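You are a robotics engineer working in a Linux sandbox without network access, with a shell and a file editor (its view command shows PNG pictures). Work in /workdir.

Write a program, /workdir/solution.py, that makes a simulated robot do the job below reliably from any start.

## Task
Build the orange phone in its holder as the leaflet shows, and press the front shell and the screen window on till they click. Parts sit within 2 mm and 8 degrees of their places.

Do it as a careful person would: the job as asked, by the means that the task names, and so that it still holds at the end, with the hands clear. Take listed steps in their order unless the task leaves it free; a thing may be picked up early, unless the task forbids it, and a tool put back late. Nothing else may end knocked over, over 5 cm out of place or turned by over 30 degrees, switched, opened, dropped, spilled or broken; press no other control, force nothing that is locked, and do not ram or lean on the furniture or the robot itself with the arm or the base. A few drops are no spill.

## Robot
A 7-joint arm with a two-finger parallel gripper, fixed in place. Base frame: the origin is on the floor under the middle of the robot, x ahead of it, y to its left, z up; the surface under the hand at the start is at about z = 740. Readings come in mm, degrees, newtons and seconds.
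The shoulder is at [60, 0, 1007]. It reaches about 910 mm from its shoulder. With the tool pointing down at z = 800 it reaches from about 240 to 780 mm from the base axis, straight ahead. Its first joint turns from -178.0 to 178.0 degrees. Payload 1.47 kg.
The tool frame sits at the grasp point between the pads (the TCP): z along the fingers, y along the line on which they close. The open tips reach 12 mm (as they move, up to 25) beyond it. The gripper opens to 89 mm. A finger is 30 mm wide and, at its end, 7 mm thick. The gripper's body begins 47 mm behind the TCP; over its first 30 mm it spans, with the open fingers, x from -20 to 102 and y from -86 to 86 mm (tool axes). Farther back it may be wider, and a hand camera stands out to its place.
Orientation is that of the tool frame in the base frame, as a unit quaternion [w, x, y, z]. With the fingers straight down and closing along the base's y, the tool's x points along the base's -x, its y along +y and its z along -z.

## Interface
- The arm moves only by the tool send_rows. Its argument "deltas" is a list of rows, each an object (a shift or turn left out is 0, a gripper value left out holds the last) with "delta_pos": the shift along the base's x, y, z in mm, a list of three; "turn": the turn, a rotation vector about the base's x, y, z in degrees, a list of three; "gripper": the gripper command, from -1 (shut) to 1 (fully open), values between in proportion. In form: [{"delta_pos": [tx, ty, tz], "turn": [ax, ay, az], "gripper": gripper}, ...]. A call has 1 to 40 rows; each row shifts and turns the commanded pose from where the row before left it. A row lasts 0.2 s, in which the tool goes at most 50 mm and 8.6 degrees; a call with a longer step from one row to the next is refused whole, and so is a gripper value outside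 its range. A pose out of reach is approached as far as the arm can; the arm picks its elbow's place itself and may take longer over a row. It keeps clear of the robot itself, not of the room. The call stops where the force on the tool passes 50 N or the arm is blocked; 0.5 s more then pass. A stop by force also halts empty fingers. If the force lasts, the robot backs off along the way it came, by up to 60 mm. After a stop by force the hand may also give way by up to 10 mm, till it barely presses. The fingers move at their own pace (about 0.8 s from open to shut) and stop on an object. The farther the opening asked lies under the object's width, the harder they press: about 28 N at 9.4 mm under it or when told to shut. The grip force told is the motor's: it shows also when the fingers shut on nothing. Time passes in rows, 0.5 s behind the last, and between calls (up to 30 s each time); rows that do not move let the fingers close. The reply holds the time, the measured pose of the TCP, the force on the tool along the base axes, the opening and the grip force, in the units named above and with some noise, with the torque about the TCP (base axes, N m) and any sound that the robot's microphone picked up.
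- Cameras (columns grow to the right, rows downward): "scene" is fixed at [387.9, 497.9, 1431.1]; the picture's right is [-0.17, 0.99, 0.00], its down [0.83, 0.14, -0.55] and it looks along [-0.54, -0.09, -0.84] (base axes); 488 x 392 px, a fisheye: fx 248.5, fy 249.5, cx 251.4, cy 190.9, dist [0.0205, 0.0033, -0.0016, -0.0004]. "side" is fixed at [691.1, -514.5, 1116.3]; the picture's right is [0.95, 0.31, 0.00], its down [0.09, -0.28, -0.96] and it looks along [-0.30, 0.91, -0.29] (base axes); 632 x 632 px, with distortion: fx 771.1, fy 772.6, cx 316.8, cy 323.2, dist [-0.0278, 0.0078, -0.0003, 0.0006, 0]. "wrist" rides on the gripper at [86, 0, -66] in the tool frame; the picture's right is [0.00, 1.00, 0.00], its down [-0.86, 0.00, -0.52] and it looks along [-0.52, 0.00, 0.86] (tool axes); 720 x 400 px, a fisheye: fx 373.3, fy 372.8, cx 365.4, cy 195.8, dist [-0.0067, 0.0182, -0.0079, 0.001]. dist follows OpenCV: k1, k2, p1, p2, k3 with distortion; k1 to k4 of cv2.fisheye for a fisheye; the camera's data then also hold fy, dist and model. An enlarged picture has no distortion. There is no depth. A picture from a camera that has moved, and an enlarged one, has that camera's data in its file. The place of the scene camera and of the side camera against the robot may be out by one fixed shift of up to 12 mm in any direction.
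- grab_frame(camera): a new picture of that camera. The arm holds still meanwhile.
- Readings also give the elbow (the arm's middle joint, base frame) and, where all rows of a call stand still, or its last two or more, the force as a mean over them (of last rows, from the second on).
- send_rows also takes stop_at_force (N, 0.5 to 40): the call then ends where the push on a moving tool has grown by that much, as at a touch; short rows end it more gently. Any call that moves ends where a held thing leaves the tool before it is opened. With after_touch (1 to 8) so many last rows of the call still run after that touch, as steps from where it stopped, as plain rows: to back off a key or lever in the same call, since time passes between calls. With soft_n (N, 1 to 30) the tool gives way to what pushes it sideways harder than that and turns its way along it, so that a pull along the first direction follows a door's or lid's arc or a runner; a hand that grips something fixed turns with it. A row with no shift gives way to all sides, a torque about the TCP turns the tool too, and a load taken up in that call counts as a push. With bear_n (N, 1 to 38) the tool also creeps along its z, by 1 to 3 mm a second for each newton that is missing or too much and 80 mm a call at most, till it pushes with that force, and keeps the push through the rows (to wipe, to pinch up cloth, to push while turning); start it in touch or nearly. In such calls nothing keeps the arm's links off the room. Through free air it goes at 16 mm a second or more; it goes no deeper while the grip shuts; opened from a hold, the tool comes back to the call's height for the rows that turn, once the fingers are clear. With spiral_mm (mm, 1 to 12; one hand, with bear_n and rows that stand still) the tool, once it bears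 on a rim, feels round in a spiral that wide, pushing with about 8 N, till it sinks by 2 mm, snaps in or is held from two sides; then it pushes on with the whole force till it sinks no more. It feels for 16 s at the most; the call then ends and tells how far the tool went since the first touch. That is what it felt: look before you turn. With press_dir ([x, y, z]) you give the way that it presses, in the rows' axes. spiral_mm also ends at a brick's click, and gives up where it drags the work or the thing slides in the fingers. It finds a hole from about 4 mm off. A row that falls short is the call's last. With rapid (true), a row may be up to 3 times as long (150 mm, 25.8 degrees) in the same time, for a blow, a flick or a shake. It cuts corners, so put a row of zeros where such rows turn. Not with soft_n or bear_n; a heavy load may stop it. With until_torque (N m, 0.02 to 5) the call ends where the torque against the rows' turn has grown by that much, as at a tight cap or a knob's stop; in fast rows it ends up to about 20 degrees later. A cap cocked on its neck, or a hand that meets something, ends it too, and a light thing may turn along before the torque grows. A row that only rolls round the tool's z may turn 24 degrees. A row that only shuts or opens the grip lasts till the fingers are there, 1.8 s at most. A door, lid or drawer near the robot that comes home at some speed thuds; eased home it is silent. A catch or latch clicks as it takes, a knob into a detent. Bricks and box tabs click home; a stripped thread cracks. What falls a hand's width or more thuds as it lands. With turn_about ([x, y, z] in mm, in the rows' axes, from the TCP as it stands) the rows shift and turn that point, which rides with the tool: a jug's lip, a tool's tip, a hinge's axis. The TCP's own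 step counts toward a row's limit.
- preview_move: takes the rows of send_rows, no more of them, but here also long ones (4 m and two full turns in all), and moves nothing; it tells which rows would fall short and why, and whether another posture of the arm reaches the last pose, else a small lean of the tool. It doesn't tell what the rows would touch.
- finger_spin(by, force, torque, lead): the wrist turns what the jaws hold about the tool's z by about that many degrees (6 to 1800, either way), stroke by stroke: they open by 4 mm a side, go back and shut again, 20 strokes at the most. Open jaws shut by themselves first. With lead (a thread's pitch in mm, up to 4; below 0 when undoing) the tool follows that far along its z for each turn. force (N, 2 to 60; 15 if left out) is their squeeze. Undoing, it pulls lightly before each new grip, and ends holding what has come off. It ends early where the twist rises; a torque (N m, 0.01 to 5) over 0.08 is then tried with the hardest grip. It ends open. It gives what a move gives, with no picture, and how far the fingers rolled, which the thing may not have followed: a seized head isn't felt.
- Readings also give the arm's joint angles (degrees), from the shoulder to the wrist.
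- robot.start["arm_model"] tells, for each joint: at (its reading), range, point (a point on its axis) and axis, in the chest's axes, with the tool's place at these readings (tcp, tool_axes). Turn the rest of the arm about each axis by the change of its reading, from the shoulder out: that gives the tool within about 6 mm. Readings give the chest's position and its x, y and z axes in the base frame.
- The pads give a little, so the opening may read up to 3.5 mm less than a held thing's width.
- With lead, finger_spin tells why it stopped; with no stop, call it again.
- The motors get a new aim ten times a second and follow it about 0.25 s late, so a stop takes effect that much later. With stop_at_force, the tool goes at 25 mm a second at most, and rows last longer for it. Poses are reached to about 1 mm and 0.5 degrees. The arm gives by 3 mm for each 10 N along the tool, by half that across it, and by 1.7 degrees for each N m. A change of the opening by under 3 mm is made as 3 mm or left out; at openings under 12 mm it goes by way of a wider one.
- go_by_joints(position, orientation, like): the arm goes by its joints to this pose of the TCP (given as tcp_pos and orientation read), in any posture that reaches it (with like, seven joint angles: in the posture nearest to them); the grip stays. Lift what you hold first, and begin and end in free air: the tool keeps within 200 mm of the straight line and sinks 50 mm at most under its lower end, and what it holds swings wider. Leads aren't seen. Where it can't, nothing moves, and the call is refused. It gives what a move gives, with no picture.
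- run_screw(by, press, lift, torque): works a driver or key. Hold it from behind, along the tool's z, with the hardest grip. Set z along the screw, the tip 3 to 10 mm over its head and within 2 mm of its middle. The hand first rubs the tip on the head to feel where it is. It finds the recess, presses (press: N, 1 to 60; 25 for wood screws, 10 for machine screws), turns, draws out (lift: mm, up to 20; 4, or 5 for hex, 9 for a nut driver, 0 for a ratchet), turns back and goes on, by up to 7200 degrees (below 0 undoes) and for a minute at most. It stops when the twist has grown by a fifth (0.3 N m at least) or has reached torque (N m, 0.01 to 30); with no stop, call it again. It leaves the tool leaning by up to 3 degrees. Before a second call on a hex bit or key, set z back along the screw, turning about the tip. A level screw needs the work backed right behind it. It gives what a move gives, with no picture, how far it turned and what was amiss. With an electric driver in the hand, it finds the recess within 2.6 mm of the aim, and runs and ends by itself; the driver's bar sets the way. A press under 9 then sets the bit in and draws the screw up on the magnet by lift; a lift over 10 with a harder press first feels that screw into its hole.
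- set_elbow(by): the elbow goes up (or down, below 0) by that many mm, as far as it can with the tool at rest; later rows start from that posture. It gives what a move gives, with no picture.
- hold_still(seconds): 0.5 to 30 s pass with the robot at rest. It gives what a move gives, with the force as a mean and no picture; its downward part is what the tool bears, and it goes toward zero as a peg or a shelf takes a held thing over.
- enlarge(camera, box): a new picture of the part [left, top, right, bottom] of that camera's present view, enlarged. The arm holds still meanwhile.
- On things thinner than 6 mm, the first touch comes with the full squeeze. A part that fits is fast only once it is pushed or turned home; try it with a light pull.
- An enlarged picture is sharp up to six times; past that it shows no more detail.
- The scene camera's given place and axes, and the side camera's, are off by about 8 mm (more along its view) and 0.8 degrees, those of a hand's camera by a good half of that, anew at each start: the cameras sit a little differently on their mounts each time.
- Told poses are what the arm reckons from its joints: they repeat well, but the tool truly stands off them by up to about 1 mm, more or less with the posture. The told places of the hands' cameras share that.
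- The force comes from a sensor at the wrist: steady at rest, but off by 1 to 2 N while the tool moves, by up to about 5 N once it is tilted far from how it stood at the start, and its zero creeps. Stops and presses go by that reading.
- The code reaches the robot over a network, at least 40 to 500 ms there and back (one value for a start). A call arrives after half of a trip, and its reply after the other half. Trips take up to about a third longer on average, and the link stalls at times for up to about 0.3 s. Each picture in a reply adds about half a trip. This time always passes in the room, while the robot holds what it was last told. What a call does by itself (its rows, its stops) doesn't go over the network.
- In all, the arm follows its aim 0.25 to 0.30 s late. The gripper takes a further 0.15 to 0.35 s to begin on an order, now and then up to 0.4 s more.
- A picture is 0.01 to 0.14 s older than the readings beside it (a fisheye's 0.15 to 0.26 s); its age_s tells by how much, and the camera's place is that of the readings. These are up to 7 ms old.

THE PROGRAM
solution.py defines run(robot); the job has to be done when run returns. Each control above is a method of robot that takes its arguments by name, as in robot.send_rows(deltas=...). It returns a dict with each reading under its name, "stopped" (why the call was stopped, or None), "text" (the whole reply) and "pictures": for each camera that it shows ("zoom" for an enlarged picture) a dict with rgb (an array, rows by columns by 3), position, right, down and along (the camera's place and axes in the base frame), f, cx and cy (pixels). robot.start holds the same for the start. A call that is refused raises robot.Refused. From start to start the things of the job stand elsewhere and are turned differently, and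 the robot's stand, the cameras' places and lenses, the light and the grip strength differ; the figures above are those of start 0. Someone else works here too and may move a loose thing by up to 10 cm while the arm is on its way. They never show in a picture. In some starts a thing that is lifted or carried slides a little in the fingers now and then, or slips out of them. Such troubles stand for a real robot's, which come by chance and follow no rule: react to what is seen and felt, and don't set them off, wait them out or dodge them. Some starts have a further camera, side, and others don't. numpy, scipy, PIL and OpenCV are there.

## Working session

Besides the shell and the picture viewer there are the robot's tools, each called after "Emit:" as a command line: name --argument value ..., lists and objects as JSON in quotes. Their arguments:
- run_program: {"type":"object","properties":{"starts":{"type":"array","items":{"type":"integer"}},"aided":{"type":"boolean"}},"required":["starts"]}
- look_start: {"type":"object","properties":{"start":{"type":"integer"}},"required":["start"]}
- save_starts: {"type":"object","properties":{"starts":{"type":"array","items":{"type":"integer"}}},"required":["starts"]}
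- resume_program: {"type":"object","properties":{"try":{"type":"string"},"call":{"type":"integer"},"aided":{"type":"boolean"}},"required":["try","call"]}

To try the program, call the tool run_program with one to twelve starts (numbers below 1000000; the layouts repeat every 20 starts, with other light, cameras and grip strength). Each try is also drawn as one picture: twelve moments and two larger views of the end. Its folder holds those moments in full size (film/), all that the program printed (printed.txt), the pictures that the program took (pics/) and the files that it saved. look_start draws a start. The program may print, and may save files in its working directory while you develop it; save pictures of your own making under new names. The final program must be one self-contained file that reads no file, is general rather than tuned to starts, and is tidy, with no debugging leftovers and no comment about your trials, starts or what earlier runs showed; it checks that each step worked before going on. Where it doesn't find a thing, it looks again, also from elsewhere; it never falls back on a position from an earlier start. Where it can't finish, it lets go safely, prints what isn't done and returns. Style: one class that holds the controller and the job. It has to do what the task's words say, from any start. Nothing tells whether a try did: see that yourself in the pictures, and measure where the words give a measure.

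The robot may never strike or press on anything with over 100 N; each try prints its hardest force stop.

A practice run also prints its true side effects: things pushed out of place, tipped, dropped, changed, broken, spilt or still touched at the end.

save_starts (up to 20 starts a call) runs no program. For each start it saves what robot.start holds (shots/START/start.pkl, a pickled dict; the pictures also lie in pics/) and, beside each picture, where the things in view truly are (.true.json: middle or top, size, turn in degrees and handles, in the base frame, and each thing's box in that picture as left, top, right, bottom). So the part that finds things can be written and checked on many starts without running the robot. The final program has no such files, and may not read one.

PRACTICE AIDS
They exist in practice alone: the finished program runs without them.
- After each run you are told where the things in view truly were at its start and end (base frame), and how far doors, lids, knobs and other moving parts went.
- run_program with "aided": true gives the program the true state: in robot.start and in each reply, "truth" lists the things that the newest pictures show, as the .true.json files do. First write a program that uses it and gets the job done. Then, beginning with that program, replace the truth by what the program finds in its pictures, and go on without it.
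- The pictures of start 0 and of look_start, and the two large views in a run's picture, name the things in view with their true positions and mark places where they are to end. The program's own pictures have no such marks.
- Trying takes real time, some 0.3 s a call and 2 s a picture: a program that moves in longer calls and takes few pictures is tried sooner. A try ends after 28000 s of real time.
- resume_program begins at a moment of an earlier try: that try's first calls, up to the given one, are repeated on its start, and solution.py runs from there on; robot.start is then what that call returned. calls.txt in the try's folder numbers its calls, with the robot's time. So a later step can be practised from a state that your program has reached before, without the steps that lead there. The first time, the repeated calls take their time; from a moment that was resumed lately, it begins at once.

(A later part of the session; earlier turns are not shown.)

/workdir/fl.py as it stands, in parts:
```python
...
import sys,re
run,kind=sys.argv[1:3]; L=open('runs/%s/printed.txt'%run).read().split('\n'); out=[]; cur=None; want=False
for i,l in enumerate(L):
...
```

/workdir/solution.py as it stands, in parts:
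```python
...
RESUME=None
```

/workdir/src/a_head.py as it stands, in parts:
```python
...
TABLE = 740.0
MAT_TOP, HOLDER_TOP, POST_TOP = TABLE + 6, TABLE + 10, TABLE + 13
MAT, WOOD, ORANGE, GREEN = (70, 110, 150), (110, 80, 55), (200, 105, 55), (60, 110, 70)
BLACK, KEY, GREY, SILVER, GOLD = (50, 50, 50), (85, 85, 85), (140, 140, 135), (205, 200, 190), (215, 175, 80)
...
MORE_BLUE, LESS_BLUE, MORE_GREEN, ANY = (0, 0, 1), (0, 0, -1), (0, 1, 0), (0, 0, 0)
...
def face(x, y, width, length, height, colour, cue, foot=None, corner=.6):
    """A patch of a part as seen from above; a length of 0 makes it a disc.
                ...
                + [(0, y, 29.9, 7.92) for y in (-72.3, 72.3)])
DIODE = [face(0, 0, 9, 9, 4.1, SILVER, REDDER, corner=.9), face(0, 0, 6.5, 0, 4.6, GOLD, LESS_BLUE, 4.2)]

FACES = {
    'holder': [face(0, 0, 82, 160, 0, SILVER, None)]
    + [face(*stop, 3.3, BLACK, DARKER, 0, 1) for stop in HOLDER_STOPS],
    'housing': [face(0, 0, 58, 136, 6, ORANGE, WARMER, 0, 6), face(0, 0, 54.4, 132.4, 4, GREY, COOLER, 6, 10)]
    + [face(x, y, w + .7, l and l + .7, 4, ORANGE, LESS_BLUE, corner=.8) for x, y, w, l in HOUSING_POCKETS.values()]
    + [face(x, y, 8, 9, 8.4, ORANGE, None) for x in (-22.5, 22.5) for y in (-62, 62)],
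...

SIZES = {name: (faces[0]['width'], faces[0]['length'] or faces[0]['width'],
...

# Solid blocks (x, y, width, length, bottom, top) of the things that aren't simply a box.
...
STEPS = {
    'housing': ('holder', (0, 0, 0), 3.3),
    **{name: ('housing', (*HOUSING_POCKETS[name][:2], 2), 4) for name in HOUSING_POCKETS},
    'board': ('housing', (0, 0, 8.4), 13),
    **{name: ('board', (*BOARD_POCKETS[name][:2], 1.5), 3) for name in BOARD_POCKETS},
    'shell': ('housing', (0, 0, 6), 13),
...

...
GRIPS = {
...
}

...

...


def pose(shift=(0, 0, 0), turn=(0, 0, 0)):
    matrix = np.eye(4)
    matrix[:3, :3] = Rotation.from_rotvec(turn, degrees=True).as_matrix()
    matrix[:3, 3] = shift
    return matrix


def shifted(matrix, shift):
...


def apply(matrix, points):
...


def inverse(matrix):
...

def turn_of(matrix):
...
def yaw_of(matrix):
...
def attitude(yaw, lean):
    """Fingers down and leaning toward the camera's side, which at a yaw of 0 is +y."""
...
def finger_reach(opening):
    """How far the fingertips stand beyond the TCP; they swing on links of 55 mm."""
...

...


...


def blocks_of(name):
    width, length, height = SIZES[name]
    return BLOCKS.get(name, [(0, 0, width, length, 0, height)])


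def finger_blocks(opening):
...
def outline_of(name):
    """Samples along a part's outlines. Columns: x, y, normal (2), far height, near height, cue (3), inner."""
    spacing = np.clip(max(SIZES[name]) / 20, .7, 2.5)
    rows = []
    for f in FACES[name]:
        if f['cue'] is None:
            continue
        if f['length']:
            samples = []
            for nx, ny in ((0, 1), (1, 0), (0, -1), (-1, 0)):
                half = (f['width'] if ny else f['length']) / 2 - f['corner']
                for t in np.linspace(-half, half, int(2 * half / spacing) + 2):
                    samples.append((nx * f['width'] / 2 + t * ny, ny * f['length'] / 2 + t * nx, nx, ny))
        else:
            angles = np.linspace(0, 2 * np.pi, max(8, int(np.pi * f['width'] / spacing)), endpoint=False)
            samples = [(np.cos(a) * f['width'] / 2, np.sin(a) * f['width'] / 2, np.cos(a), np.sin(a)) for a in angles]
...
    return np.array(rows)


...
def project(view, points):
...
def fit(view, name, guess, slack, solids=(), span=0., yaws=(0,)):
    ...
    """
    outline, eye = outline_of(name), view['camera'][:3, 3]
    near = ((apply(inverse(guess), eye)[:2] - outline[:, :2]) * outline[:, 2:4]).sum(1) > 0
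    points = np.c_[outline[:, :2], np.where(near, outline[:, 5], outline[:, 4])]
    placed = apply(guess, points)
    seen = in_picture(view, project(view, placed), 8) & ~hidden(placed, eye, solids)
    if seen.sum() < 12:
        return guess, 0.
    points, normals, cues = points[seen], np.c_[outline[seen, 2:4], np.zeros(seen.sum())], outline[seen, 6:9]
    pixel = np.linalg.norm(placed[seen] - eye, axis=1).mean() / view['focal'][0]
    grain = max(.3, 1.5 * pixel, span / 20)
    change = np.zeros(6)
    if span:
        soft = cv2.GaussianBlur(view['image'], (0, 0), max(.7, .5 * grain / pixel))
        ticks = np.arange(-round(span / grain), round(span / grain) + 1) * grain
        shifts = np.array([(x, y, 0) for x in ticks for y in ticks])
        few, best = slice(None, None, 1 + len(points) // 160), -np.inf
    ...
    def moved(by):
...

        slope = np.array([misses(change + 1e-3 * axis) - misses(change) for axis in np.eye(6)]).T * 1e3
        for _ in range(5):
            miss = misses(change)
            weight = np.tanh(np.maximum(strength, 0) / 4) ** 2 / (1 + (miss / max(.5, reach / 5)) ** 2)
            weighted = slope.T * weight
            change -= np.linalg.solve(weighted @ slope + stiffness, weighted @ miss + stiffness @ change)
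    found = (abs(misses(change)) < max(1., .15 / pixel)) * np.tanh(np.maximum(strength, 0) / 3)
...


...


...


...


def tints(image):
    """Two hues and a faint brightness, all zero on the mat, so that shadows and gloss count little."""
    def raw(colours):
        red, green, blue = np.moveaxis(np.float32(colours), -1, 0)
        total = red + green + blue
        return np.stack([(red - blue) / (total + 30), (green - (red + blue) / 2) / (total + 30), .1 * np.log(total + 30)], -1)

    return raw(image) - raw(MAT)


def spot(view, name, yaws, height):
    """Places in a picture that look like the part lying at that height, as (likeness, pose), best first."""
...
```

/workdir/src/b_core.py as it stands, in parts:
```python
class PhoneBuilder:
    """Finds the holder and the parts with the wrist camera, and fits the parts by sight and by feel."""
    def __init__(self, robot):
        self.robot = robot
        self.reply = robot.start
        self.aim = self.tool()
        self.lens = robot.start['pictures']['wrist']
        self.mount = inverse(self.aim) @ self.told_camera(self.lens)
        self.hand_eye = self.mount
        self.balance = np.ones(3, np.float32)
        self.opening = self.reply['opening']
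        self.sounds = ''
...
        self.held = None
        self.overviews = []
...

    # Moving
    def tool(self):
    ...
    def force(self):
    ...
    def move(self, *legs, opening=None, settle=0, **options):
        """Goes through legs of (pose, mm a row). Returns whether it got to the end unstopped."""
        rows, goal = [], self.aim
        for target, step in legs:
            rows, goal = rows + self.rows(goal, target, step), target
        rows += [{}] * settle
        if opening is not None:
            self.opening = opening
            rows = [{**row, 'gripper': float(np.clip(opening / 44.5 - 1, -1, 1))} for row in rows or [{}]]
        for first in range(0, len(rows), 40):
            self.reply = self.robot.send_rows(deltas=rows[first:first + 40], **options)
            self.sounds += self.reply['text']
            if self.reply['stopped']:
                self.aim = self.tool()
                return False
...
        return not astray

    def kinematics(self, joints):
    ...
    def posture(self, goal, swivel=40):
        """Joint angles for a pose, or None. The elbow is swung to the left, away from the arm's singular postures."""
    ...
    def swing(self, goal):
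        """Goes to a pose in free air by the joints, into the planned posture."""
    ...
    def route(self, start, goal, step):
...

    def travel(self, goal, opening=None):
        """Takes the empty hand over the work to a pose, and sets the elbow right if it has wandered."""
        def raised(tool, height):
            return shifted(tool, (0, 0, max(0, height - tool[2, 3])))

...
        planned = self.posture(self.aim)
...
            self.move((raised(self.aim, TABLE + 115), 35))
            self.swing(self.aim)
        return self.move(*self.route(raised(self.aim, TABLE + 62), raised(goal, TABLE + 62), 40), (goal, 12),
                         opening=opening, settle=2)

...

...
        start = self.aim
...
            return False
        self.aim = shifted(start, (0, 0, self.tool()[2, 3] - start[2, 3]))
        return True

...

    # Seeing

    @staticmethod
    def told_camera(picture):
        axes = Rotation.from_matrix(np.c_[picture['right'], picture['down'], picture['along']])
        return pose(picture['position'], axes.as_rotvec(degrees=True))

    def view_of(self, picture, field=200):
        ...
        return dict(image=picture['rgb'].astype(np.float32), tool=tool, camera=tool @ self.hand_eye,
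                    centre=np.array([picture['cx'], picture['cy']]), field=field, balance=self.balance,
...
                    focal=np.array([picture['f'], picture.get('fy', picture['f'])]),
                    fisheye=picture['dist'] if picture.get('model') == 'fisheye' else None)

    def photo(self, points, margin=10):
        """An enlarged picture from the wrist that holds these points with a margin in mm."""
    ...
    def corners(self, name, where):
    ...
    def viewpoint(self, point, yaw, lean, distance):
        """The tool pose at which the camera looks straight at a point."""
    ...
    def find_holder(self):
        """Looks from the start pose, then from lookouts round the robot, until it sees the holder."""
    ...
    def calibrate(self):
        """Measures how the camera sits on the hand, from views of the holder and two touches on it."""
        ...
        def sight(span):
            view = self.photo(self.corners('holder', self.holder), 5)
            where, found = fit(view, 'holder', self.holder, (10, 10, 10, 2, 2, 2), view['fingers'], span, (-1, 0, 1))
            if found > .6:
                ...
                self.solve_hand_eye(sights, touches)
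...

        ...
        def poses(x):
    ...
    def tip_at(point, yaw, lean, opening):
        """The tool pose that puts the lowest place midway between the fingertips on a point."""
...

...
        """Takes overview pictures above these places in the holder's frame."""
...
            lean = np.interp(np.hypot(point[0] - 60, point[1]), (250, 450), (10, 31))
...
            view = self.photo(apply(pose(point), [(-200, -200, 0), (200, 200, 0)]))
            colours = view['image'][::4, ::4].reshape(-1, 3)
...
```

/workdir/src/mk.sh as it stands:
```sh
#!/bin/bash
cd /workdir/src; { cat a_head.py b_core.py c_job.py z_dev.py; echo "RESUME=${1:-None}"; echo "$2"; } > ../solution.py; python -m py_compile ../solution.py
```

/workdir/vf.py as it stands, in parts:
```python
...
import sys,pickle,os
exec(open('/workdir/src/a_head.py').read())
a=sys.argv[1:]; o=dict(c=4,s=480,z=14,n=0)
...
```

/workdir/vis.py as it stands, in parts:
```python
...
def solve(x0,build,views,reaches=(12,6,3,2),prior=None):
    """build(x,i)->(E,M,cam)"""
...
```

View /workdir/v/a.png

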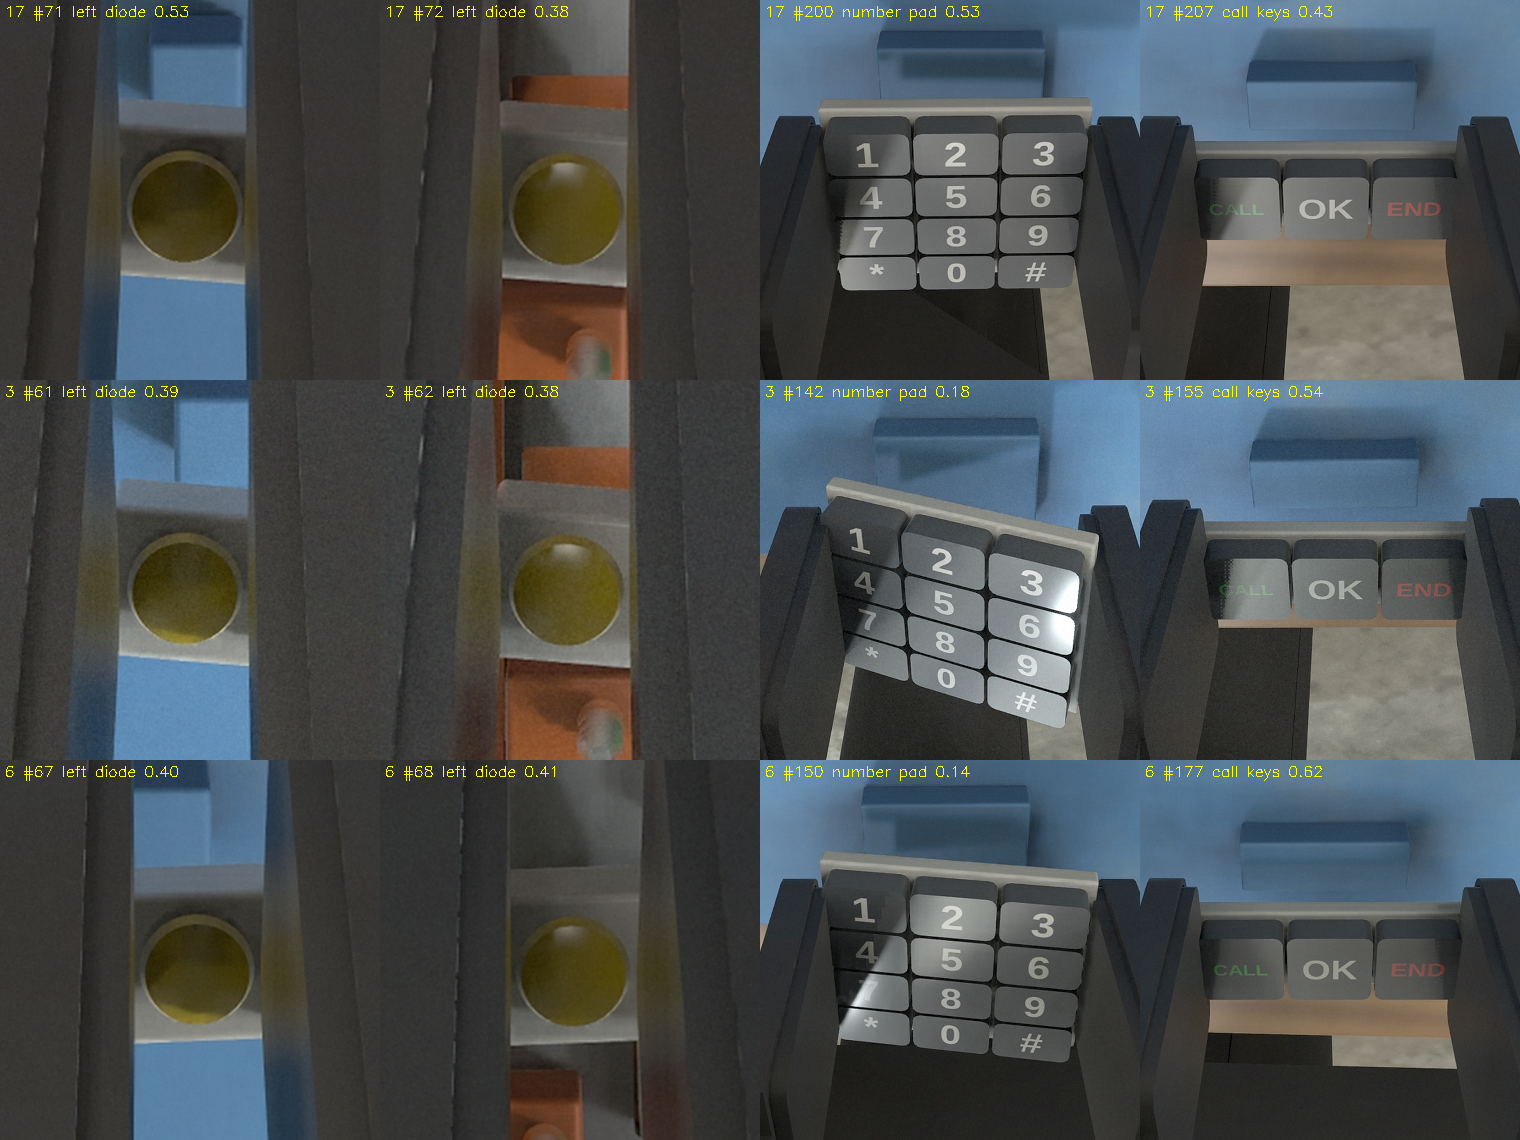

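```bash
cd /workdir; python - <<'E'
s=open('src/a_head.py').read()
s=s.replace("face(0, 0, 6.6, 0, 5.2, GOLD, LESS_BLUE, 4.2)","face(0, 0, 6.5, 0, 4.6, GOLD, LESS_BLUE, 4.2)")
s=s.replace("""SIZES = {name: (faces[0]['width'], faces[0]['length'] or faces[0]['width'], round(max(f['height'] for f in faces)))
         for name, faces in FACES.items()}
""","""SIZES = {name: (faces[0]['width'], faces[0]['length'] or faces[0]['width'],
                6 if faces is DIODE else round(max(f['height'] for f in faces))) for name, faces in FACES.items()}
""")
a=s.index("# How to hold a part"); b=s.index("def pose(")
s=s[:a]+'''# How to hold a part: the hand's yaws against it and its leans in order of choice, the height of the fingertips
# on the part, and the width there. A leaning hand holds by the fingers' lower corners, off the neighbours.
ACROSS, ALONG, STEEP, SHALLOW = (0, 180), (-90, 90), (25, 30, 35, 20), (10, 15, 20, 25, 30)
GRIPS = {
    'housing': (ACROSS, SHALLOW, 1.5, 58), 'cell': (ACROSS, (15, 20, 25, 30, 35), 3.4, 38),
    'motor': (ACROSS, STEEP, 3.4, 8), 'ringer': ((-38,), STEEP, 1.6, 20),
    'earphone connector': (ACROSS, (30, 35, 25), 3.3, 8), 'camera': (ACROSS, STEEP, 2.4, 10),
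    'left diode': (ALONG, STEEP, 2.6, 9), 'right diode': (ALONG, STEEP, 2.6, 9), 'mouthpiece': (ALONG, STEEP, 3.3, 8),
    'charging connector': (ALONG, STEEP, 3.3, 8), 'aerial': (ACROSS, STEEP, 3.3, 44),
    'board': (ACROSS, SHALLOW, -1.5, 50), 'earpiece': (ACROSS, STEEP, 1.4, 15), 'screen': (ACROSS, SHALLOW, 1.5, 44),
    'number pad': (ACROSS, (15, 20, 10), 3.6, 41.6), 'call keys': (ACROSS, (20, 15, 25), 3.6, 41.6),
    'shell': (ACROSS, SHALLOW, 3, 58), 'window': (ACROSS, (0,), -.7, 46.8),
}

# Where a fingertip feels whether a part is down, if not in the middle of its top.
FEEL_AT = {'housing': (0, 0, 2), 'board': (0, 4, 1.5), 'number pad': (0, 4.4, 7), 'shell': (0, 8, 11.05)}
CLICKING = ('shell', 'window')

# Places in the holder's frame from above which the mats on its two sides are in view.
LOOKOUTS = [(-165, -110), (-165, 20), (165, 20), (165, -110)]


'''+s[b:]
s=s.replace('''def blocks_of(name):''','''def is_small(name):
    return min(SIZES[name][:2]) < 30


def is_round(name):
    return not FACES[name][0]['length']


def blocks_of(name):''')
s=s.replace('''Columns: x, y, normal (2), far height, near height, cue (3)."""''','''Columns: x, y, normal (2), far height, near height, cue (3), inner."""''')
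s=s.replace('''        rows += [(x + f['x'], y + f['y'], nx, ny, f['height'], f['foot'], *f['cue']) for x, y, nx, ny in samples]''','''        inner = bool(rows)
        rows += [(x + f['x'], y + f['y'], nx, ny, f['height'], f['foot'], *f['cue'], inner) for x, y, nx, ny in samples]''')
s=s.replace("outline[seen, 6:]","outline[seen, 6:9]")
s=s.replace('''    return moved(change), found.mean()
''','''    shares = [found[outline[seen, 9] == inner].mean() for inner in set(outline[seen, 9])]
    return moved(change), min(found.mean(), 2 * min(shares) if name != 'holder' else 1)
''')
s=s.replace('''def tints(image):''','''def crossing(eyes, points):
    """The point nearest to all the lines of sight from these eyes through these points."""
    rays = np.subtract(points, eyes)
    rays /= np.linalg.norm(rays, axis=1, keepdims=True)
    across = np.eye(3) - rays[:, :, None] * rays[:, None]
    return np.linalg.solve(across.sum(0), np.einsum('nij,nj->i', across, eyes))


def tints(image):''')
open('src/a_head.py','w').write(s)

s=open('src/b_core.py').read()
s=s.replace("""        self.poses = {}
        self.fitted = []
        self.held = None
        self.overviews = []
        self.emptied = []
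""","""        self.holder = None
        self.fitted = {}
        self.held = None
        self.overviews = []
        self.last_seen = None
""")
s=s.replace("self.poses['holder']","self.holder")
s=s.replace("""        astray = np.linalg.norm(self.tool()[:3, 3] - goal[:3, 3]) > 4 + np.linalg.norm(self.force()) / 2
        self.aim = self.tool() if astray else goal
        return not astray
""","""        # The arm lands off its aim, partly by chance and partly for good; the aim takes over the lasting part.
        miss, load = inverse(goal) @ self.tool(), np.linalg.norm(self.force())
        astray = np.linalg.norm(miss[:3, 3]) > 4 + load / 2
        share = 1 if astray else .4 if legs and load < 2.5 else 0
        self.aim = goal @ pose(share * miss[:3, 3], share * turn_of(miss))
        return not astray
""")
a=s.index("    def travel("); b=s.index("    def touch(")
s=s[:a]+'''    def crossing_legs(self, start, goal, step):
        """Legs from one pose to another, with the hand turning the way that its last joint allows."""
        ends = [self.posture(start), self.posture(goal)]
        roll = 0 if any(joints is None for joints in ends) else ends[0][6] - ends[1][6]
        if abs(roll) < 140:
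            return [(start, step), (goal, step)]
        halfway = pose((start[:3, 3] + goal[:3, 3]) / 2) @ attitude(yaw_of(start) - 90 + roll / 2, 10)
        return [(start, step), (halfway, step), (goal, step)]

    def travel(self, goal, opening=None):
        """Takes the empty hand over the work to a pose, and sets the elbow right if it has wandered."""
        def raised(tool, height):
            return shifted(tool, (0, 0, max(0, height - tool[2, 3])))

        if self.aim[2, 3] < TABLE + 55:
            self.move((raised(self.aim, TABLE + 62), 12))
        planned = self.posture(self.aim)
        if planned is not None and abs(planned - self.reply['joint angles']).max() > 22:
            self.move((raised(self.aim, TABLE + 115), 35))
            self.swing(self.aim)
        return self.move(*self.crossing_legs(raised(self.aim, TABLE + 62), raised(goal, TABLE + 62), 40), (goal, 12),
                         opening=opening, settle=2)

    def land(self, goal):
        """Comes down slowly to a pose, again while the arm lands off it."""
        for attempt in range(7):
            if not self.move((shifted(goal, (0, 0, 2)), 3), (goal, .5), settle=1):
                return False
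            miss = self.tool()[:3, 3] - goal[:3, 3]
            if max(abs(miss[2]), np.linalg.norm(miss[:2]) / 4) < .22 + .04 * attempt:
                break
        return True

'''+s[b:]
s=s.replace('''    # Seeing
''','''    def fingertip_height(self):
        return apply(self.tool(), [(x, 0, finger_reach(self.reply['opening'] or -2)) for x in (-15, 15)])[:, 2].min()

    # Seeing
''')
s=s.replace("""                    centre=np.array([picture['cx'], picture['cy']]), field=field, balance=self.balance,
""","""                    centre=np.array([picture['cx'], picture['cy']]), field=field, balance=self.balance,
                    fingers=[(tool, finger_blocks(self.reply['opening']))],
""")
s=s.replace("""    def fingers(self, view):
        return [(view['tool'], finger_blocks(self.reply['opening']))]

""","")
s=s.replace("self.fingers(view)","view['fingers']")
s=s.replace('''    def survey(self, spots):
        """Takes overview pictures above these places in the holder's frame."""
        holder = self.holder
        for x, y in spots:
            point = apply(holder, (x, y, 0))
            lean = np.interp(np.hypot(point[0] - 60, point[1]), (250, 450), (10, 31))
            self.travel(self.viewpoint(point, yaw_of(holder), lean, 290), opening=89)
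''','''    def survey(self, places, distance=290):
        """Takes overview pictures above these places in the holder's frame."""
        for x, y in places:
            point = apply(self.holder, (x, y, 0))
            lean = np.interp(np.hypot(point[0] - 60, point[1]), (250, 450), (10, 31))
            self.travel(self.viewpoint(point, yaw_of(self.holder), lean, distance), opening=89)
''')
s=s.replace("crossing_legs","route")
open('src/b_core.py','w').write(s)
E
cat > src/c_job.py <<'E'

    def candidates(self, name, views, turns):
        """Poses at which these overview pictures seem to show the part, as (score, pose), best first."""
        yaw, height = yaw_of(self.holder), MAT_TOP if name in ('housing', 'shell') else POST_TOP
        twins = [self.place(other)[:2, 3] for other in self.fitted if FACES[other] is FACES[name]]
        spots = [(likeness - abs((yaw_of(guess) - yaw + 180) % 360 - 180) / 2000, guess, view)
                 for view in views for likeness, guess in spot(view, name, yaw + np.array(turns), height)
                 if all(np.linalg.norm(guess[:2, 3] - twin) > 6 for twin in twins)]
        scored = []
        for likeness, guess, view in sorted(spots, key=lambda item: -item[0])[:24]:
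            where, found = fit(view, name, guess, freedom(name, 3, 0, 4), span=1.5, yaws=(-3, 0, 3))
            scored.append((likeness + found / 2, where))
        scored.sort(key=lambda item: -item[0])
        return [(score, where) for i, (score, where) in enumerate(scored)
                if all(np.linalg.norm(where[:2, 3] - better[:2, 3]) > 8 for _, better in scored[:i])]

    def forget(self, name, where):
        """Paints a part out of the overview pictures, as it no longer lies there."""
        for view in self.overviews:
            outline = cv2.convexHull(project(view, self.corners(name, where)).astype(np.int32))
            cv2.fillConvexPoly(view['image'], outline, (MAT / view['balance']).tolist())

    def inspect(self, name, where):
        """Measures a loose part from two places. Returns its pose and the last picture, or None."""
        eyes, points, top = [], [], (0, 0, FACES[name][0]['height'])
        aside = -50 * self.holder[:3, 0] * np.sign(apply(inverse(self.holder), where[:3, 3])[0] or 1)
        for shift, span in ((aside, 8), ((0, 0, 0), 4)):
            grip = self.grip(name, where)
            if grip is None or not self.travel(shifted(where @ grip, np.add(shift, (0, 0, 20))), opening=89):
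                return None
            view = self.photo(self.corners(name, where), 14)
            where, found = fit_loosely(view, name, where, view['fingers'], span, (-8, -4, 0, 4, 8))
            if found < .5:
                return None
            eyes.append(view['camera'][:3, 3])
            points.append(apply(where, top))
        return shifted(where, crossing(eyes, points) - points[-1]), view

    def find(self, name):
        """Looks for a loose part: where it was, in the pictures at hand, then in new ones."""
        around = range(-180, 180, 6 if max(SIZES[name]) > 25 else 10) if not is_round(name) else [0]
        if self.last_seen is not None:
            yield self.last_seen
        else:
            turns = around if name in ('housing', 'shell') or is_round(name) else (-5, 0, 5)
            yield from (where for score, where in self.candidates(name, self.overviews, turns)[:1] if score > .8)
        if self.last_seen is not None:
            self.survey([apply(inverse(self.holder), self.last_seen[:3, 3])[:2]], 210)
            yield from (where for score, where in self.candidates(name, self.overviews[-1:], around)[:2] if score > .6)
        self.overviews = []
        self.survey(LOOKOUTS[:2] + [(0, -30)] + LOOKOUTS[2:])
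        yield from (where for _, where in self.candidates(name, self.overviews, around)[:4])

    def place(self, name):
        """Where the holder or a fitted part is."""
        return self.holder if name == 'holder' else self.seat(name) @ self.fitted[name]

    def seat(self, name):
        base, place, _ = STEPS[name]
        return self.place(base) @ pose(place)

    def solids(self, view, without):
        """What may hide a thing in the holder from the camera."""
        return view['fingers'] + [(self.place(name), blocks_of(name)) for name in ['holder', *self.fitted] if name != without]

    def see_base(self, name, where):
        """Measures the holder and what the part goes on, with the part at `where`. Returns the picture, or None."""
        view = self.photo(self.corners(name, self.seat(name)), 70)
        base, part = STEPS[name][0], [(where, blocks_of(name))]
        holder, found = fit(view, 'holder', self.holder, freedom('holder', 2, 1, 1), self.solids(view, 'holder') + part, 2.5)
        if found < .5:
            return None
        self.holder = holder
        if base != 'holder':
            seen, found = fit(view, base, self.place(base), freedom(base, 1, 0, .5), self.solids(view, base) + part, 1)
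            if found > .5 and name != 'shell':
                self.fitted[base] = inverse(self.seat(base)) @ seen
        return view

    def see_held(self, name):
        """Measures how the part sits in the fingers."""
        view = self.photo(self.corners(name, self.tool() @ self.held))
        where, found = fit_loosely(view, name, view['tool'] @ self.held, view['fingers'], 4, (0,))
        if found > .3:
            self.held = inverse(view['tool']) @ where

    # The job

    def grip(self, name, where):
        """The tool's pose against the part, such that the arm reaches both the part and its seat."""
        yaws, leans, low, width = GRIPS[name]
        top = 7 if width < min(SIZES[name][0], 44) and width > 40 else FACES[name][0]['height']
        for yaw in yaws:
            for lean in leans:
                # The middle of the patch that the pads press on should lie at the middle of the part.
                back = min(15, (top - low) / np.tan(np.radians(lean)) / 2.6) if lean else 0
                grip = self.tip_at(apply(pose(turn=(0, 0, yaw)), (0, -back, low)), yaw, lean, width)
                if all(self.posture(place @ grip) is not None for place in (where, self.seat(name))):
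                    return grip
        return None

    def holds(self, name):
        return -2.5 < self.reply['opening'] - GRIPS[name][3] < 1.5

    def clear_height(self):
        """A height at which a part passes over everything on the mats and in the holder."""
        tops = [self.place(name)[2, 3] + max(block[5] for block in blocks_of(name)) for name in self.fitted]
        return max([POST_TOP + 9, *tops]) + 5

    def pick(self, name, where, view):
        """Feels for the ground beside the part, which tells its height, then takes it. Returns whether it holds it."""
        grip, (_, _, low, width) = self.grip(name, where), GRIPS[name]
        if grip is None:
            return False
        self.move((shifted(where @ grip, (0, 0, 16)), 8), opening=max(width + 10, 18), settle=3)
        self.move((shifted(where @ grip, (0, 0, 9)), 4))
        touched, ground = self.touch(low + 19, fast=8), self.fingertip_height()
        gap = where[2, 3] - ground
        outside = (abs(apply(inverse(self.holder), where[:3, 3])[:2]) > (32, 71)).any() or not self.fitted
        if touched and outside and where[2, 2] > .999 and -2.5 < gap < 10:
            lower = gap - (POST_TOP - MAT_TOP) * (gap > 3.5)
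            where, _ = fit(view, name, shifted(where, (0, 0, -lower)), freedom(name, 3, 0, 3), view['fingers'], 2)
        goal = where @ grip
        blocked = ground + .3 + finger_reach(self.reply['opening']) - finger_reach(width) - where[2, 3] - low
        if touched and blocked > 1.5 + 2 * (low < 0):
            return False
        self.land(shifted(goal, (0, 0, max(0, blocked) * touched)))
        self.move(opening=max(0, width - 10))
        self.last_seen = where
        if not self.holds(name):
            self.move(opening=max(width + 10, 18))
            return False
        # The closing fingers centre the part and square it up.
        square = inverse(grip)
        self.held = shifted(square, ((inverse(self.tool()) @ where)[:3, 3] - square[:3, 3]) * (1, 0, 1))
        self.move((shifted(self.aim, (0, 0, 3)), 1.5), (shifted(self.aim, (0, 0, self.clear_height() - where[2, 3])), 6), settle=2)
        return self.holds(name)

    def insert(self, name):
        """Carries the part to its seat and sets it down till it goes in. Returns whether it got there."""
        _, place, entry = STEPS[name]
        depth = entry - place[2]

        def above(height, offset=(0, 0)):
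            return self.seat(name) @ pose((*offset, height)) @ inverse(self.held)

        def miss():
            return (inverse(self.seat(name)) @ self.tool() @ self.held)[:3, 3]

        self.see_held(name)
        over = above(self.clear_height() - self.seat(name)[2, 3])
        if not self.move(*self.route(self.aim, over, 22), settle=2) or not self.holds(name):
            return False
        self.see_held(name)
        self.see_base(name, self.tool() @ self.held)
        self.move((above(depth + 4), 4), settle=1)
        levels = []
        for attempt in range(12):
            offset = .12 * max(0, attempt - 2) ** .8 * np.array([np.cos(2.4 * attempt), np.sin(2.4 * attempt)])
            self.move((above(depth + 3, offset), 3), (above(depth + 1.5, offset), .5), settle=1)
            if not self.holds(name):
                return False
            self.touch(1.5 + (1.5 if is_small(name) or name == 'cell' else depth + 1.5))
            levels.append(miss()[2])
            sunk, aside = depth - levels[-1], abs(miss()[:2]).max()
            if name == 'window':
                done = aside < .25 + .02 * attempt
            elif depth > 3:
                done = levels[-1] < 2.5 or attempt > 2 and aside < .3
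            else:
                done = (sunk > .8 or sunk > .25 and aside < .45 or max(levels) - levels[-1] > 1.2 and aside < .6
                        or attempt > 4 and aside < .25)
            if done or attempt == 11:
                return True
            self.move((shifted(self.aim, (0, 0, 3)), 1.5), settle=1)
            if not self.holds(name):
                return True
            self.see_held(name)
            self.see_base(name, self.tool() @ self.held)

    def release(self, name):
        if self.held is not None:
            self.last_seen = self.tool() @ self.held
        if self.holds(name):
            self.move(opening=max(GRIPS[name][3] + 4, 13))
        self.held = None
        self.move((shifted(self.aim, (0, 0, 4)), 2), (shifted(self.aim, (0, 0, 18)), 7))

    def press(self):
        """Pushes down harder and harder, till a click or a limit of force. Returns whether it clicked."""
        self.sounds = ''
        for _ in range(14):
            spare = 44 - self.force()[2]
            if 'click' in self.sounds or spare < 2 or not self.move((shifted(self.aim, (0, 0, -min(1.6, spare / 4))), .4)):
                break
        return 'click' in self.sounds

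    def check(self, name):
        """Looks at the part in its seat and feels whether it is down; presses it home if it has a catch."""
        point = FEEL_AT.get(name, (0, 0, SIZES[name][2]))
        tips = [self.tip_at(point, 0, lean, -2) for lean in ((0,) if name in CLICKING else (30, 25, 20))]
        tip = next((tip for tip in tips if self.posture(self.seat(name) @ tip) is not None), tips[-1])
        self.travel(shifted(self.seat(name) @ tip, (0, 0, 14)), opening=89)
        view = self.see_base(name, self.seat(name))
        if view is None:
            return False
        if is_small(name):
            view = self.photo(self.corners(name, self.seat(name)), 14)
        where, found = fit(view, name, self.seat(name), freedom(name, 3, 0, 5), self.solids(view, name), 3, (-4, 0, 4))
        offset = inverse(self.seat(name)) @ where
        if name not in CLICKING and (found < .4 or abs(offset[:2, 3]).max() > 1.6):
            return False
        self.move((shifted(self.seat(name) @ tip, (0, 0, 12)), 4), opening=0, settle=5)
        self.move((shifted(self.seat(name) @ tip, (0, 0, 6 if name == 'shell' else 3.5)), 3))
        touched = self.touch(8)
        proud = self.fingertip_height() - apply(self.seat(name), point)[2]
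        sits = touched and proud > -1.5 and (self.press() if name in CLICKING else proud < .65)
        self.move((shifted(self.tool(), (0, 0, 16)), 4))
        if sits:
            self.fitted[name] = offset if name not in CLICKING else np.eye(4)
        return sits

    def assemble(self, name):
        """Brings one part to its seat, again if it slips or doesn't sit. Returns whether it sits."""
        self.last_seen = None
        for _ in range(6):
            for guess in self.find(name):
                sight = self.inspect(name, guess)
                self.forget(name, guess if sight is None else sight[0])
                self.last_seen = guess if self.last_seen is None else self.last_seen
                if sight is not None:
                    break
            else:
                return False
            arrived = self.pick(name, *sight) and self.insert(name)
            self.release(name)
            if arrived and self.check(name):
                return True
        return False

    def build(self):
        """Does the job and says what is left undone."""
        if self.find_holder() and (self.calibrate() or self.calibrate()):
            self.survey(LOOKOUTS)
            self.finish()

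    def finish(self):
        for name in STEPS:
            if name not in self.fitted and not self.assemble(name):
                print('Not done:', ', '.join(name for name in STEPS if name not in self.fitted))
                break
        self.travel(shifted(self.aim, (0, 0, 90)))
E
python - <<'E'
s=open('/workdir/src/a_head.py').read()
s=s.replace('''def crossing(eyes''','''def freedom(name, across, up, yaw, tilt=0):
    """The slack of a fit. A round part has no yaw to measure."""
    return np.maximum([across, across, up, tilt, tilt, yaw * (not is_round(name))], .01)


def fit_loosely(view, name, guess, solids, span, yaws):
    """Fits a part at the guessed height and tilt, or at others if that fits clearly better."""
    where, found = fit(view, name, guess, freedom(name, 5, 0, 5), solids, span, yaws)
    raised, found_raised = fit(view, name, where, freedom(name, 5, 5, 5), solids, 1.5)
    if found_raised > found + .1:
        where, found = raised, found_raised
    tilted, found_tilted = fit(view, name, where, freedom(name, 5, 5, 5, 8), solids, 2)
    return (tilted, found_tilted) if found_tilted > found + .15 else (where, found)


def crossing(eyes''')
open('/workdir/src/a_head.py','w').write(s)
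s=open('/workdir/src/b_core.py').read()
s=s.replace('''    def touch(self, depth, force=3.):
        """Feels straight down by up to `depth`. Returns whether the hand or its load met something."""
        start = self.aim
        if self.move((shifted(start, (0, 0, -depth)), .5), stop_at_force=force):
''','''    def touch(self, depth, fast=0):
        """Feels straight down by up to `depth`, the first `fast` mm quickly. Returns whether it met something."""
        start = self.aim
        if self.move((shifted(start, (0, 0, -fast)), 1.2), (shifted(start, (0, 0, -depth)), .5), stop_at_force=3):
''')
open('/workdir/src/b_core.py','w').write(s)
E
cat > src/z_dev.py <<'E'


import pickle,os,sys,time,re
np.set_printoptions(precision=2,suppress=True,linewidth=200)
_fit=fit; _n=[0]; _B=[None]; _Q=[0]
def V(a): return '['+' '.join('%.2f'%x for x in a)+']'
def fit(view,name,guess,slack,solids=(),span=0.,yaws=(0,)):
    M,f=_fit(view,name,guess,slack,solids,span,yaws)
    if _Q[0]: return M,f
    _n[0]+=1; D=inverse(guess)@M; H=_B[0].holder; R=M if H is None else inverse(H)@M
    print('   fit#%d %s f=%.2f d=%s %s at %s %s'%(_n[0],name,f,V(D[:3,3]),V(turn_of(D)),V(R[:3,3]),V(turn_of(R))))
    if 'id' not in view:
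        view['id']=_n[0]; cv2.imwrite('img%04d.jpg'%_n[0],view['image'].astype(np.uint8)[:,:,::-1],[1,97])
    pickle.dump(dict(view={k:v for k,v in view.items() if k!='image'},name=name,guess=guess,slack=slack,solids=solids,span=span,yaws=yaws,M=M,f=f),open('fit%04d.pkl'%_n[0],'wb'))
    return M,f
class Spy:
    def __init__(s,r): s.r=r; s.Refused=r.Refused; s.start=r.start; s.n=0
    def __getattr__(s,k):
        def f(**kw):
            try: r=getattr(s.r,k)(**kw)
            except s.r.Refused as e: print('   REFUSED',k,e); raise
            s.n+=1
            if 'tcp_pos' in r:
                known={'stopped','text','clock','tcp_pos','orientation','contact_force','torque','opening','grip_force','joint angles','elbow','pictures','chest position','chest axes','truth','stops so far'}
                ex={a:str(b)[:90] for a,b in r.items() if a not in known and not a.startswith(('mean','joints allow','stopped in row'))}
                st=re.sub(r'stopped in row (\d+): the force on the tool changed by as much.*',r'T\1',r['stopped'] or '')[:110]
                print('      %d %s t=%.1f p=%s F=%s o=%s %s %s %s'%(s.n,k[:4],r['clock'],r['tcp_pos'],r['contact_force'],r['opening'],np.round(r['joint angles']).astype(int).tolist() if k!='send_rows' or len(kw['deltas'])>9 and 'stop_at_force' not in kw else '',st,ex or ''))
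            return r
        return f
def wrap(b,k):
    o=getattr(b,k)
    def f(*a,**kw):
        if k in('assemble','pick','inspect','insert','release','check'): print('%s %s'%(k.upper(),a[0]))
        if k=='survey': print('SURVEY',len(a[0]))
        if k=='assemble': b.cur=a[0]; b.t0=b.reply['clock']; b.n_ins=b.n_pick=0
        if k in('assemble','check'): save(b)
        if k=='candidates': _Q[0]=1
        if k=='pick': b.n_pick+=1; z0=a[1][2,3]
        r=o(*a,**kw)
        _Q[0]=0
        if k=='touch':
            extra='tip %.2f'%(b.fingertip_height()-b.holder[2,3])
            if b.held is not None:
                D=inverse(b.seat(b.cur))@b.tool()@b.held; extra='part-seat %s %s'%(V(D[:3,3]),V(turn_of(D))); b.n_ins+=1
            elif b.cur: extra+=' proud %.2f'%(b.fingertip_height()-apply(b.seat(b.cur),FEEL_AT.get(b.cur,(0,0,SIZES[b.cur][2])))[2])
            print('   touch',r,extra)
        elif k=='candidates': print('   cand',[('%.2f'%s,V((inverse(b.holder)@w)[:2,3]),round(yaw_of(inverse(b.holder)@w))) for s,w in r[:3]])
        elif k=='inspect': print('   inspect',None if r is None else V((inverse(b.holder)@r[0])[:3,3])+V(turn_of(inverse(b.holder)@r[0])))
        elif k=='pick':
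            x=''
            if b.held is not None: x='low %.2f lean %.0f dz %.2f'%(apply(inverse(b.held),[(x,0,finger_reach(b.reply['opening'])) for x in(-15,15)])[:,2].min(),np.degrees(np.arcsin(b.held[0,2]))*1,z0-b.last_seen[2,3])
            print('   pick',r,x)
        elif k=='assemble': print('=> %s %s off %s picks %d touches %d t=%.0f'%(a[0],r,V(b.fitted[a[0]][:2,3]) if r else '',b.n_pick,b.n_ins,b.reply['clock'])); b.summary.append('%s%s:%d/%d'%('' if r else 'FAIL ',a[0][:7],b.n_pick,b.n_ins))
        elif k=='calibrate': X=inverse(b.mount)@b.hand_eye; print('CAL',r,X[:3,3],turn_of(X),b.holder[:3,3])
        elif k=='survey': pickle.dump([{**v,'image':v['image'].astype(np.uint8)} for v in b.overviews[-len(a[0]):]],open('survey_%d.pkl'%b.robot.n,'wb'))
        elif k in('insert','find_holder','check','press'): print('  ',k,r)
        return r
    setattr(b,k,f)
def save(b):
    d={k:v for k,v in b.__dict__.items() if k!='robot' and not callable(v) and k not in('overviews','reply','lens','sounds')}
    if not os.path.exists('overviews.pkl'): pickle.dump(([{**v,'image':v['image'].astype(np.uint8)} for v in b.overviews],b.robot.start['arm_model'],b.lens),open('overviews.pkl','wb'))
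    d['reply']={k:v for k,v in b.reply.items() if k!='pictures'}
    pickle.dump(d,open('state_%d.pkl'%b.robot.n,'wb')); print('   state',b.robot.n)
def run(robot):
    spy=Spy(robot)
    if RESUME:
        d=pickle.load(open('/workdir/runs/%s/state_%d.pkl'%RESUME[:2],'rb')); ov,am,lens=pickle.load(open('/workdir/runs/%s/overviews.pkl'%RESUME[0],'rb'))
        spy.start={**d['reply'],'arm_model':am,'pictures':{'wrist':lens},'chest position':[0,0,1007]}; spy.n=RESUME[1]
    b=_B[0]=PhoneBuilder(spy); b.cur=None; b.summary=[]
    if RESUME:
        b.__dict__.update(d); b.overviews=[{**v,'image':v['image'].astype(np.float32)} for v in ov]
        if 'left diode' in b.fitted and 'right diode' not in b.fitted: b.forget('left diode',b.candidates('left diode',b.overviews,(-5,0,5))[0][1])
    for k in('assemble','pick','inspect','press','insert','release','check','touch','calibrate','find_holder','candidates','survey'): wrap(b,k)
    so=sys.stdout; sys.stdout=open('log.txt','w',buffering=1)
    try:
        if RESUME and len(RESUME)>2: b.check(b.cur)
        b.finish() if RESUME else b.build()
    finally:
        sys.stdout=so; print(' '.join(s for s in b.summary if not s.endswith((':1/1',':1/2'))),'| fitted',len(b.fitted))
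E
sed -i "s#np.load('/workdir/runs/%s/img%04d.npy'%(run,v\['id'\]))#cv2.imread('/workdir/runs/%s/img%04d.jpg'%(run,v['id']))[:,:,::-1]#" vf.py
sed -i "s#np.load('runs/%s/img%04d.npy'%(run,v\['id'\]))#cv2.imread('runs/%s/img%04d.jpg'%(run,v['id']))[:,:,::-1]#; s#printed.txt#log.txt#; s#ol\[:,6:\]#ol[:,6:9]#; s#PICK|INSERT|RELEASE|PRESS|LOOK|CHECK#PICK|INSERT|RELEASE|INSPECT|CHECK#" ev.py
src/mk.sh; grep -n "poses\b" src/b_core.py; cat src/t_spot.py; df -h /workdir | tail -1; du -sh runs
```

```text
233:        def poses(x):
237:            hand_eye, holder = poses(x)
242:        self.hand_eye, self.holder = poses(least_squares(misses, np.zeros(10)).x)
exec(open('a_head.py').read()+open('b_core.py').read()+open('c_job.py').read())
import pickle,time,types,json,glob,sys
W=float(sys.argv[1]) if len(sys.argv)>1 else .4
np.set_printoptions(precision=1,suppress=True,linewidth=200)
TN={'housing':'rear housing','cell':'phone cell','motor':'vibrator motor','camera':'rear camera','left diode':'torch diode','right diode':'torch diode','mouthpiece':'mouthpiece capsule','aerial':'aerial strip','board':'main board','screen':'phone screen','call keys':'call key strip'}
res={}
for r,N in [('011',3)]+[('012',k) for k in (2,4,6,8,10,14)]:
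    d=pickle.load(open('../runs/%s_start%d/survey.pkl'%(r,N),'rb')); ov,poses=d[:2]
    T={}
    for f in glob.glob('../shots/%d/pics/*.true.json'%N):
        for t in json.load(open(f))['things']: T.setdefault(t['name'],set()).add(tuple(t['centre'][:2]))
    for v in ov:
        v['image']=v['image'].astype(np.float32); c=v['image'][::4,::4].reshape(-1,3); m=c[c[:,2]>1.5*c[:,0]+10]; v['balance']=(MAT/np.median(m,0)).astype(np.float32)
    for n in STEPS:
        if n=='right diode': continue
        yaw=yaw_of(poses['holder']); h=MAT_TOP if n in('housing','shell') else POST_TOP
        c=sorted([(*i,v) for v in ov for i in spot(v,n,[yaw+t for t in (range(0,360,5) if n=='shell' and N==14 else (-4,0,4,15) if n=='housing' else (-4,0,4) if max(SIZES[n])>30 else [0])],h)],key=lambda i:-i[0])
        c=sorted([(l+f/2,w) for l,g,v in c[:16] for w,f in [fit(v,n,g,(3,3,.01,.01,.01,4),span=1.5,yaws=(-3,0,3))]],key=lambda i:-i[0])
        tt=[np.array(p) for p in T.get(TN.get(n,n),[])] or [c[0][1][:2,3]]
        good=[i for i in c if min(np.linalg.norm(i[1][:2,3]-p) for p in tt)<5]; bad=[i for i in c if min(np.linalg.norm(i[1][:2,3]-p) for p in tt)>12]
        res.setdefault(n,[]).append('%5.2f/%5.2f%s'%(good[0][0] if good else -9,bad[0][0] if bad else -9,' ' if TN.get(n,n) in T else '?'))
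for n in res: print('%-19s'%n,*res[n])
/dev/vda        252G  3.2G   78G   4% /
1.6G	runs
```

```bash
cd /workdir; python - <<'E'
s=open('src/a_head.py').read()
a=s.index("# How to hold a part"); b=s.index("# Where a fingertip feels")
s=s[:a]+'''# How to hold a part: the hand's yaws against it and its leans in order of choice, the height of the fingertips on
# the part, and the top and width of what they pinch. A leaning hand holds by the fingers' lower corners, which
# keeps the fingers off the neighbours.
ACROSS, ALONG, STEEP, SHALLOW = (0, 180), (-90, 90), (25, 30, 35, 20), (10, 15, 20, 25, 30)
GRIPS = {
    'housing': (ACROSS, SHALLOW, 1.5, 6, 58),
    'cell': (ACROSS, (15, 20, 25, 30, 35), 3.4, 6, 38),
    'motor': (ACROSS, STEEP, 3.4, 5.7, 8),
    'ringer': ((-38,), STEEP, 1.4, 3.6, 20),
    'earphone connector': (ACROSS, (30, 35, 25), 3.3, 5.7, 8),
    'camera': (ACROSS, STEEP, 2.4, 5.7, 10),
    'left diode': (ALONG, STEEP, 2.6, 4.2, 9),
    'right diode': (ALONG, STEEP, 2.6, 4.2, 9),
    'mouthpiece': (ALONG, STEEP, 3.3, 5.7, 8),
    'charging connector': (ALONG, STEEP, 3.3, 5.7, 8),
    'aerial': (ACROSS, STEEP, 3.3, 5.7, 44),
    'board': (ACROSS, SHALLOW, -1.5, 3, 50),
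    'earpiece': (ACROSS, STEEP, 1.4, 3.7, 15),
    'screen': (ACROSS, SHALLOW, 1.5, 4, 44),
    'number pad': (ACROSS, (15, 20, 10), 3.6, 7, 41.6),
    'call keys': (ACROSS, (20, 15, 25), 3.6, 7, 41.6),
    'shell': (ACROSS, SHALLOW, 3, 9.9, 58),
    'window': (ACROSS, (0,), -.7, 1, 46.8),
}

'''+s[b:]
open('src/a_head.py','w').write(s)
s=open('src/b_core.py').read()
s=s.replace("""        return apply(self.tool(), [(x, 0, finger_reach(self.reply['opening'] or -2)) for x in (-15, 15)])[:, 2].min()
""","""        reach = finger_reach(self.reply['opening'] if self.reply['opening'] > 1 else -2)
        return apply(self.tool(), [(x, 0, reach) for x in (-15, 15)])[:, 2].min()
""")
s=s.replace("""        halfway = pose((start[:3, 3] + goal[:3, 3]) / 2) @ attitude(yaw_of(start) - 90 + roll / 2, 10)
""","""        halfway = pose((start[:3, 3] + goal[:3, 3]) / 2, (0, 0, roll / 2)) @ shifted(start, -start[:3, 3])
""")
open('src/b_core.py','w').write(s)
s=open('src/c_job.py').read()
s=s.replace("""        yaws, leans, low, width = GRIPS[name]
        top = 7 if width < min(SIZES[name][0], 44) and width > 40 else FACES[name][0]['height']
""","""        yaws, leans, low, top, width = GRIPS[name]
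""")
s=s.replace("""                back = min(15, (top - low) / np.tan(np.radians(lean)) / 2.6) if lean else 0
""","""                back = .8 if is_round(name) else min(15, (top - low) / np.tan(np.radians(lean)) / 2.6) if lean else 0
""")
s=s.replace("GRIPS[name][3]","GRIPS[name][-1]").replace("(_, _, low, width)","(_, _, low, _, width)").replace("low + 19","low + 22")
s=s.replace("blocked = ground + .3 + finger_reach(self.reply['opening']) - finger_reach(width) - where[2, 3] - low","blocked = ground + .3 - where[2, 3] - low")
s=s.replace("""        square = inverse(grip)
        self.held = shifted(square, ((inverse(self.tool()) @ where)[:3, 3] - square[:3, 3]) * (1, 0, 1))
""","""        off = inverse(self.tool()) @ goal
        self.held = pose(off[:3, 3] * (1, 0, 1), turn_of(off) * (0, 1, 0)) @ inverse(grip)
""")
open('src/c_job.py','w').write(s)
E
src/mk.sh; cat > lg.sh <<'E'
#!/bin/bash
# lg.sh run part -> log of that part
awk -v p="$2" '/^ASSEMBLE/{on=(p=="" || index($0,"ASSEMBLE " p)==1)} on' runs/$1/log.txt | sed -E 's/^ +//; s/, / /g; s/-0\.00/0/g; s/0\.00/0/g; s/ +$//'
E
```

```text
(no output)
```

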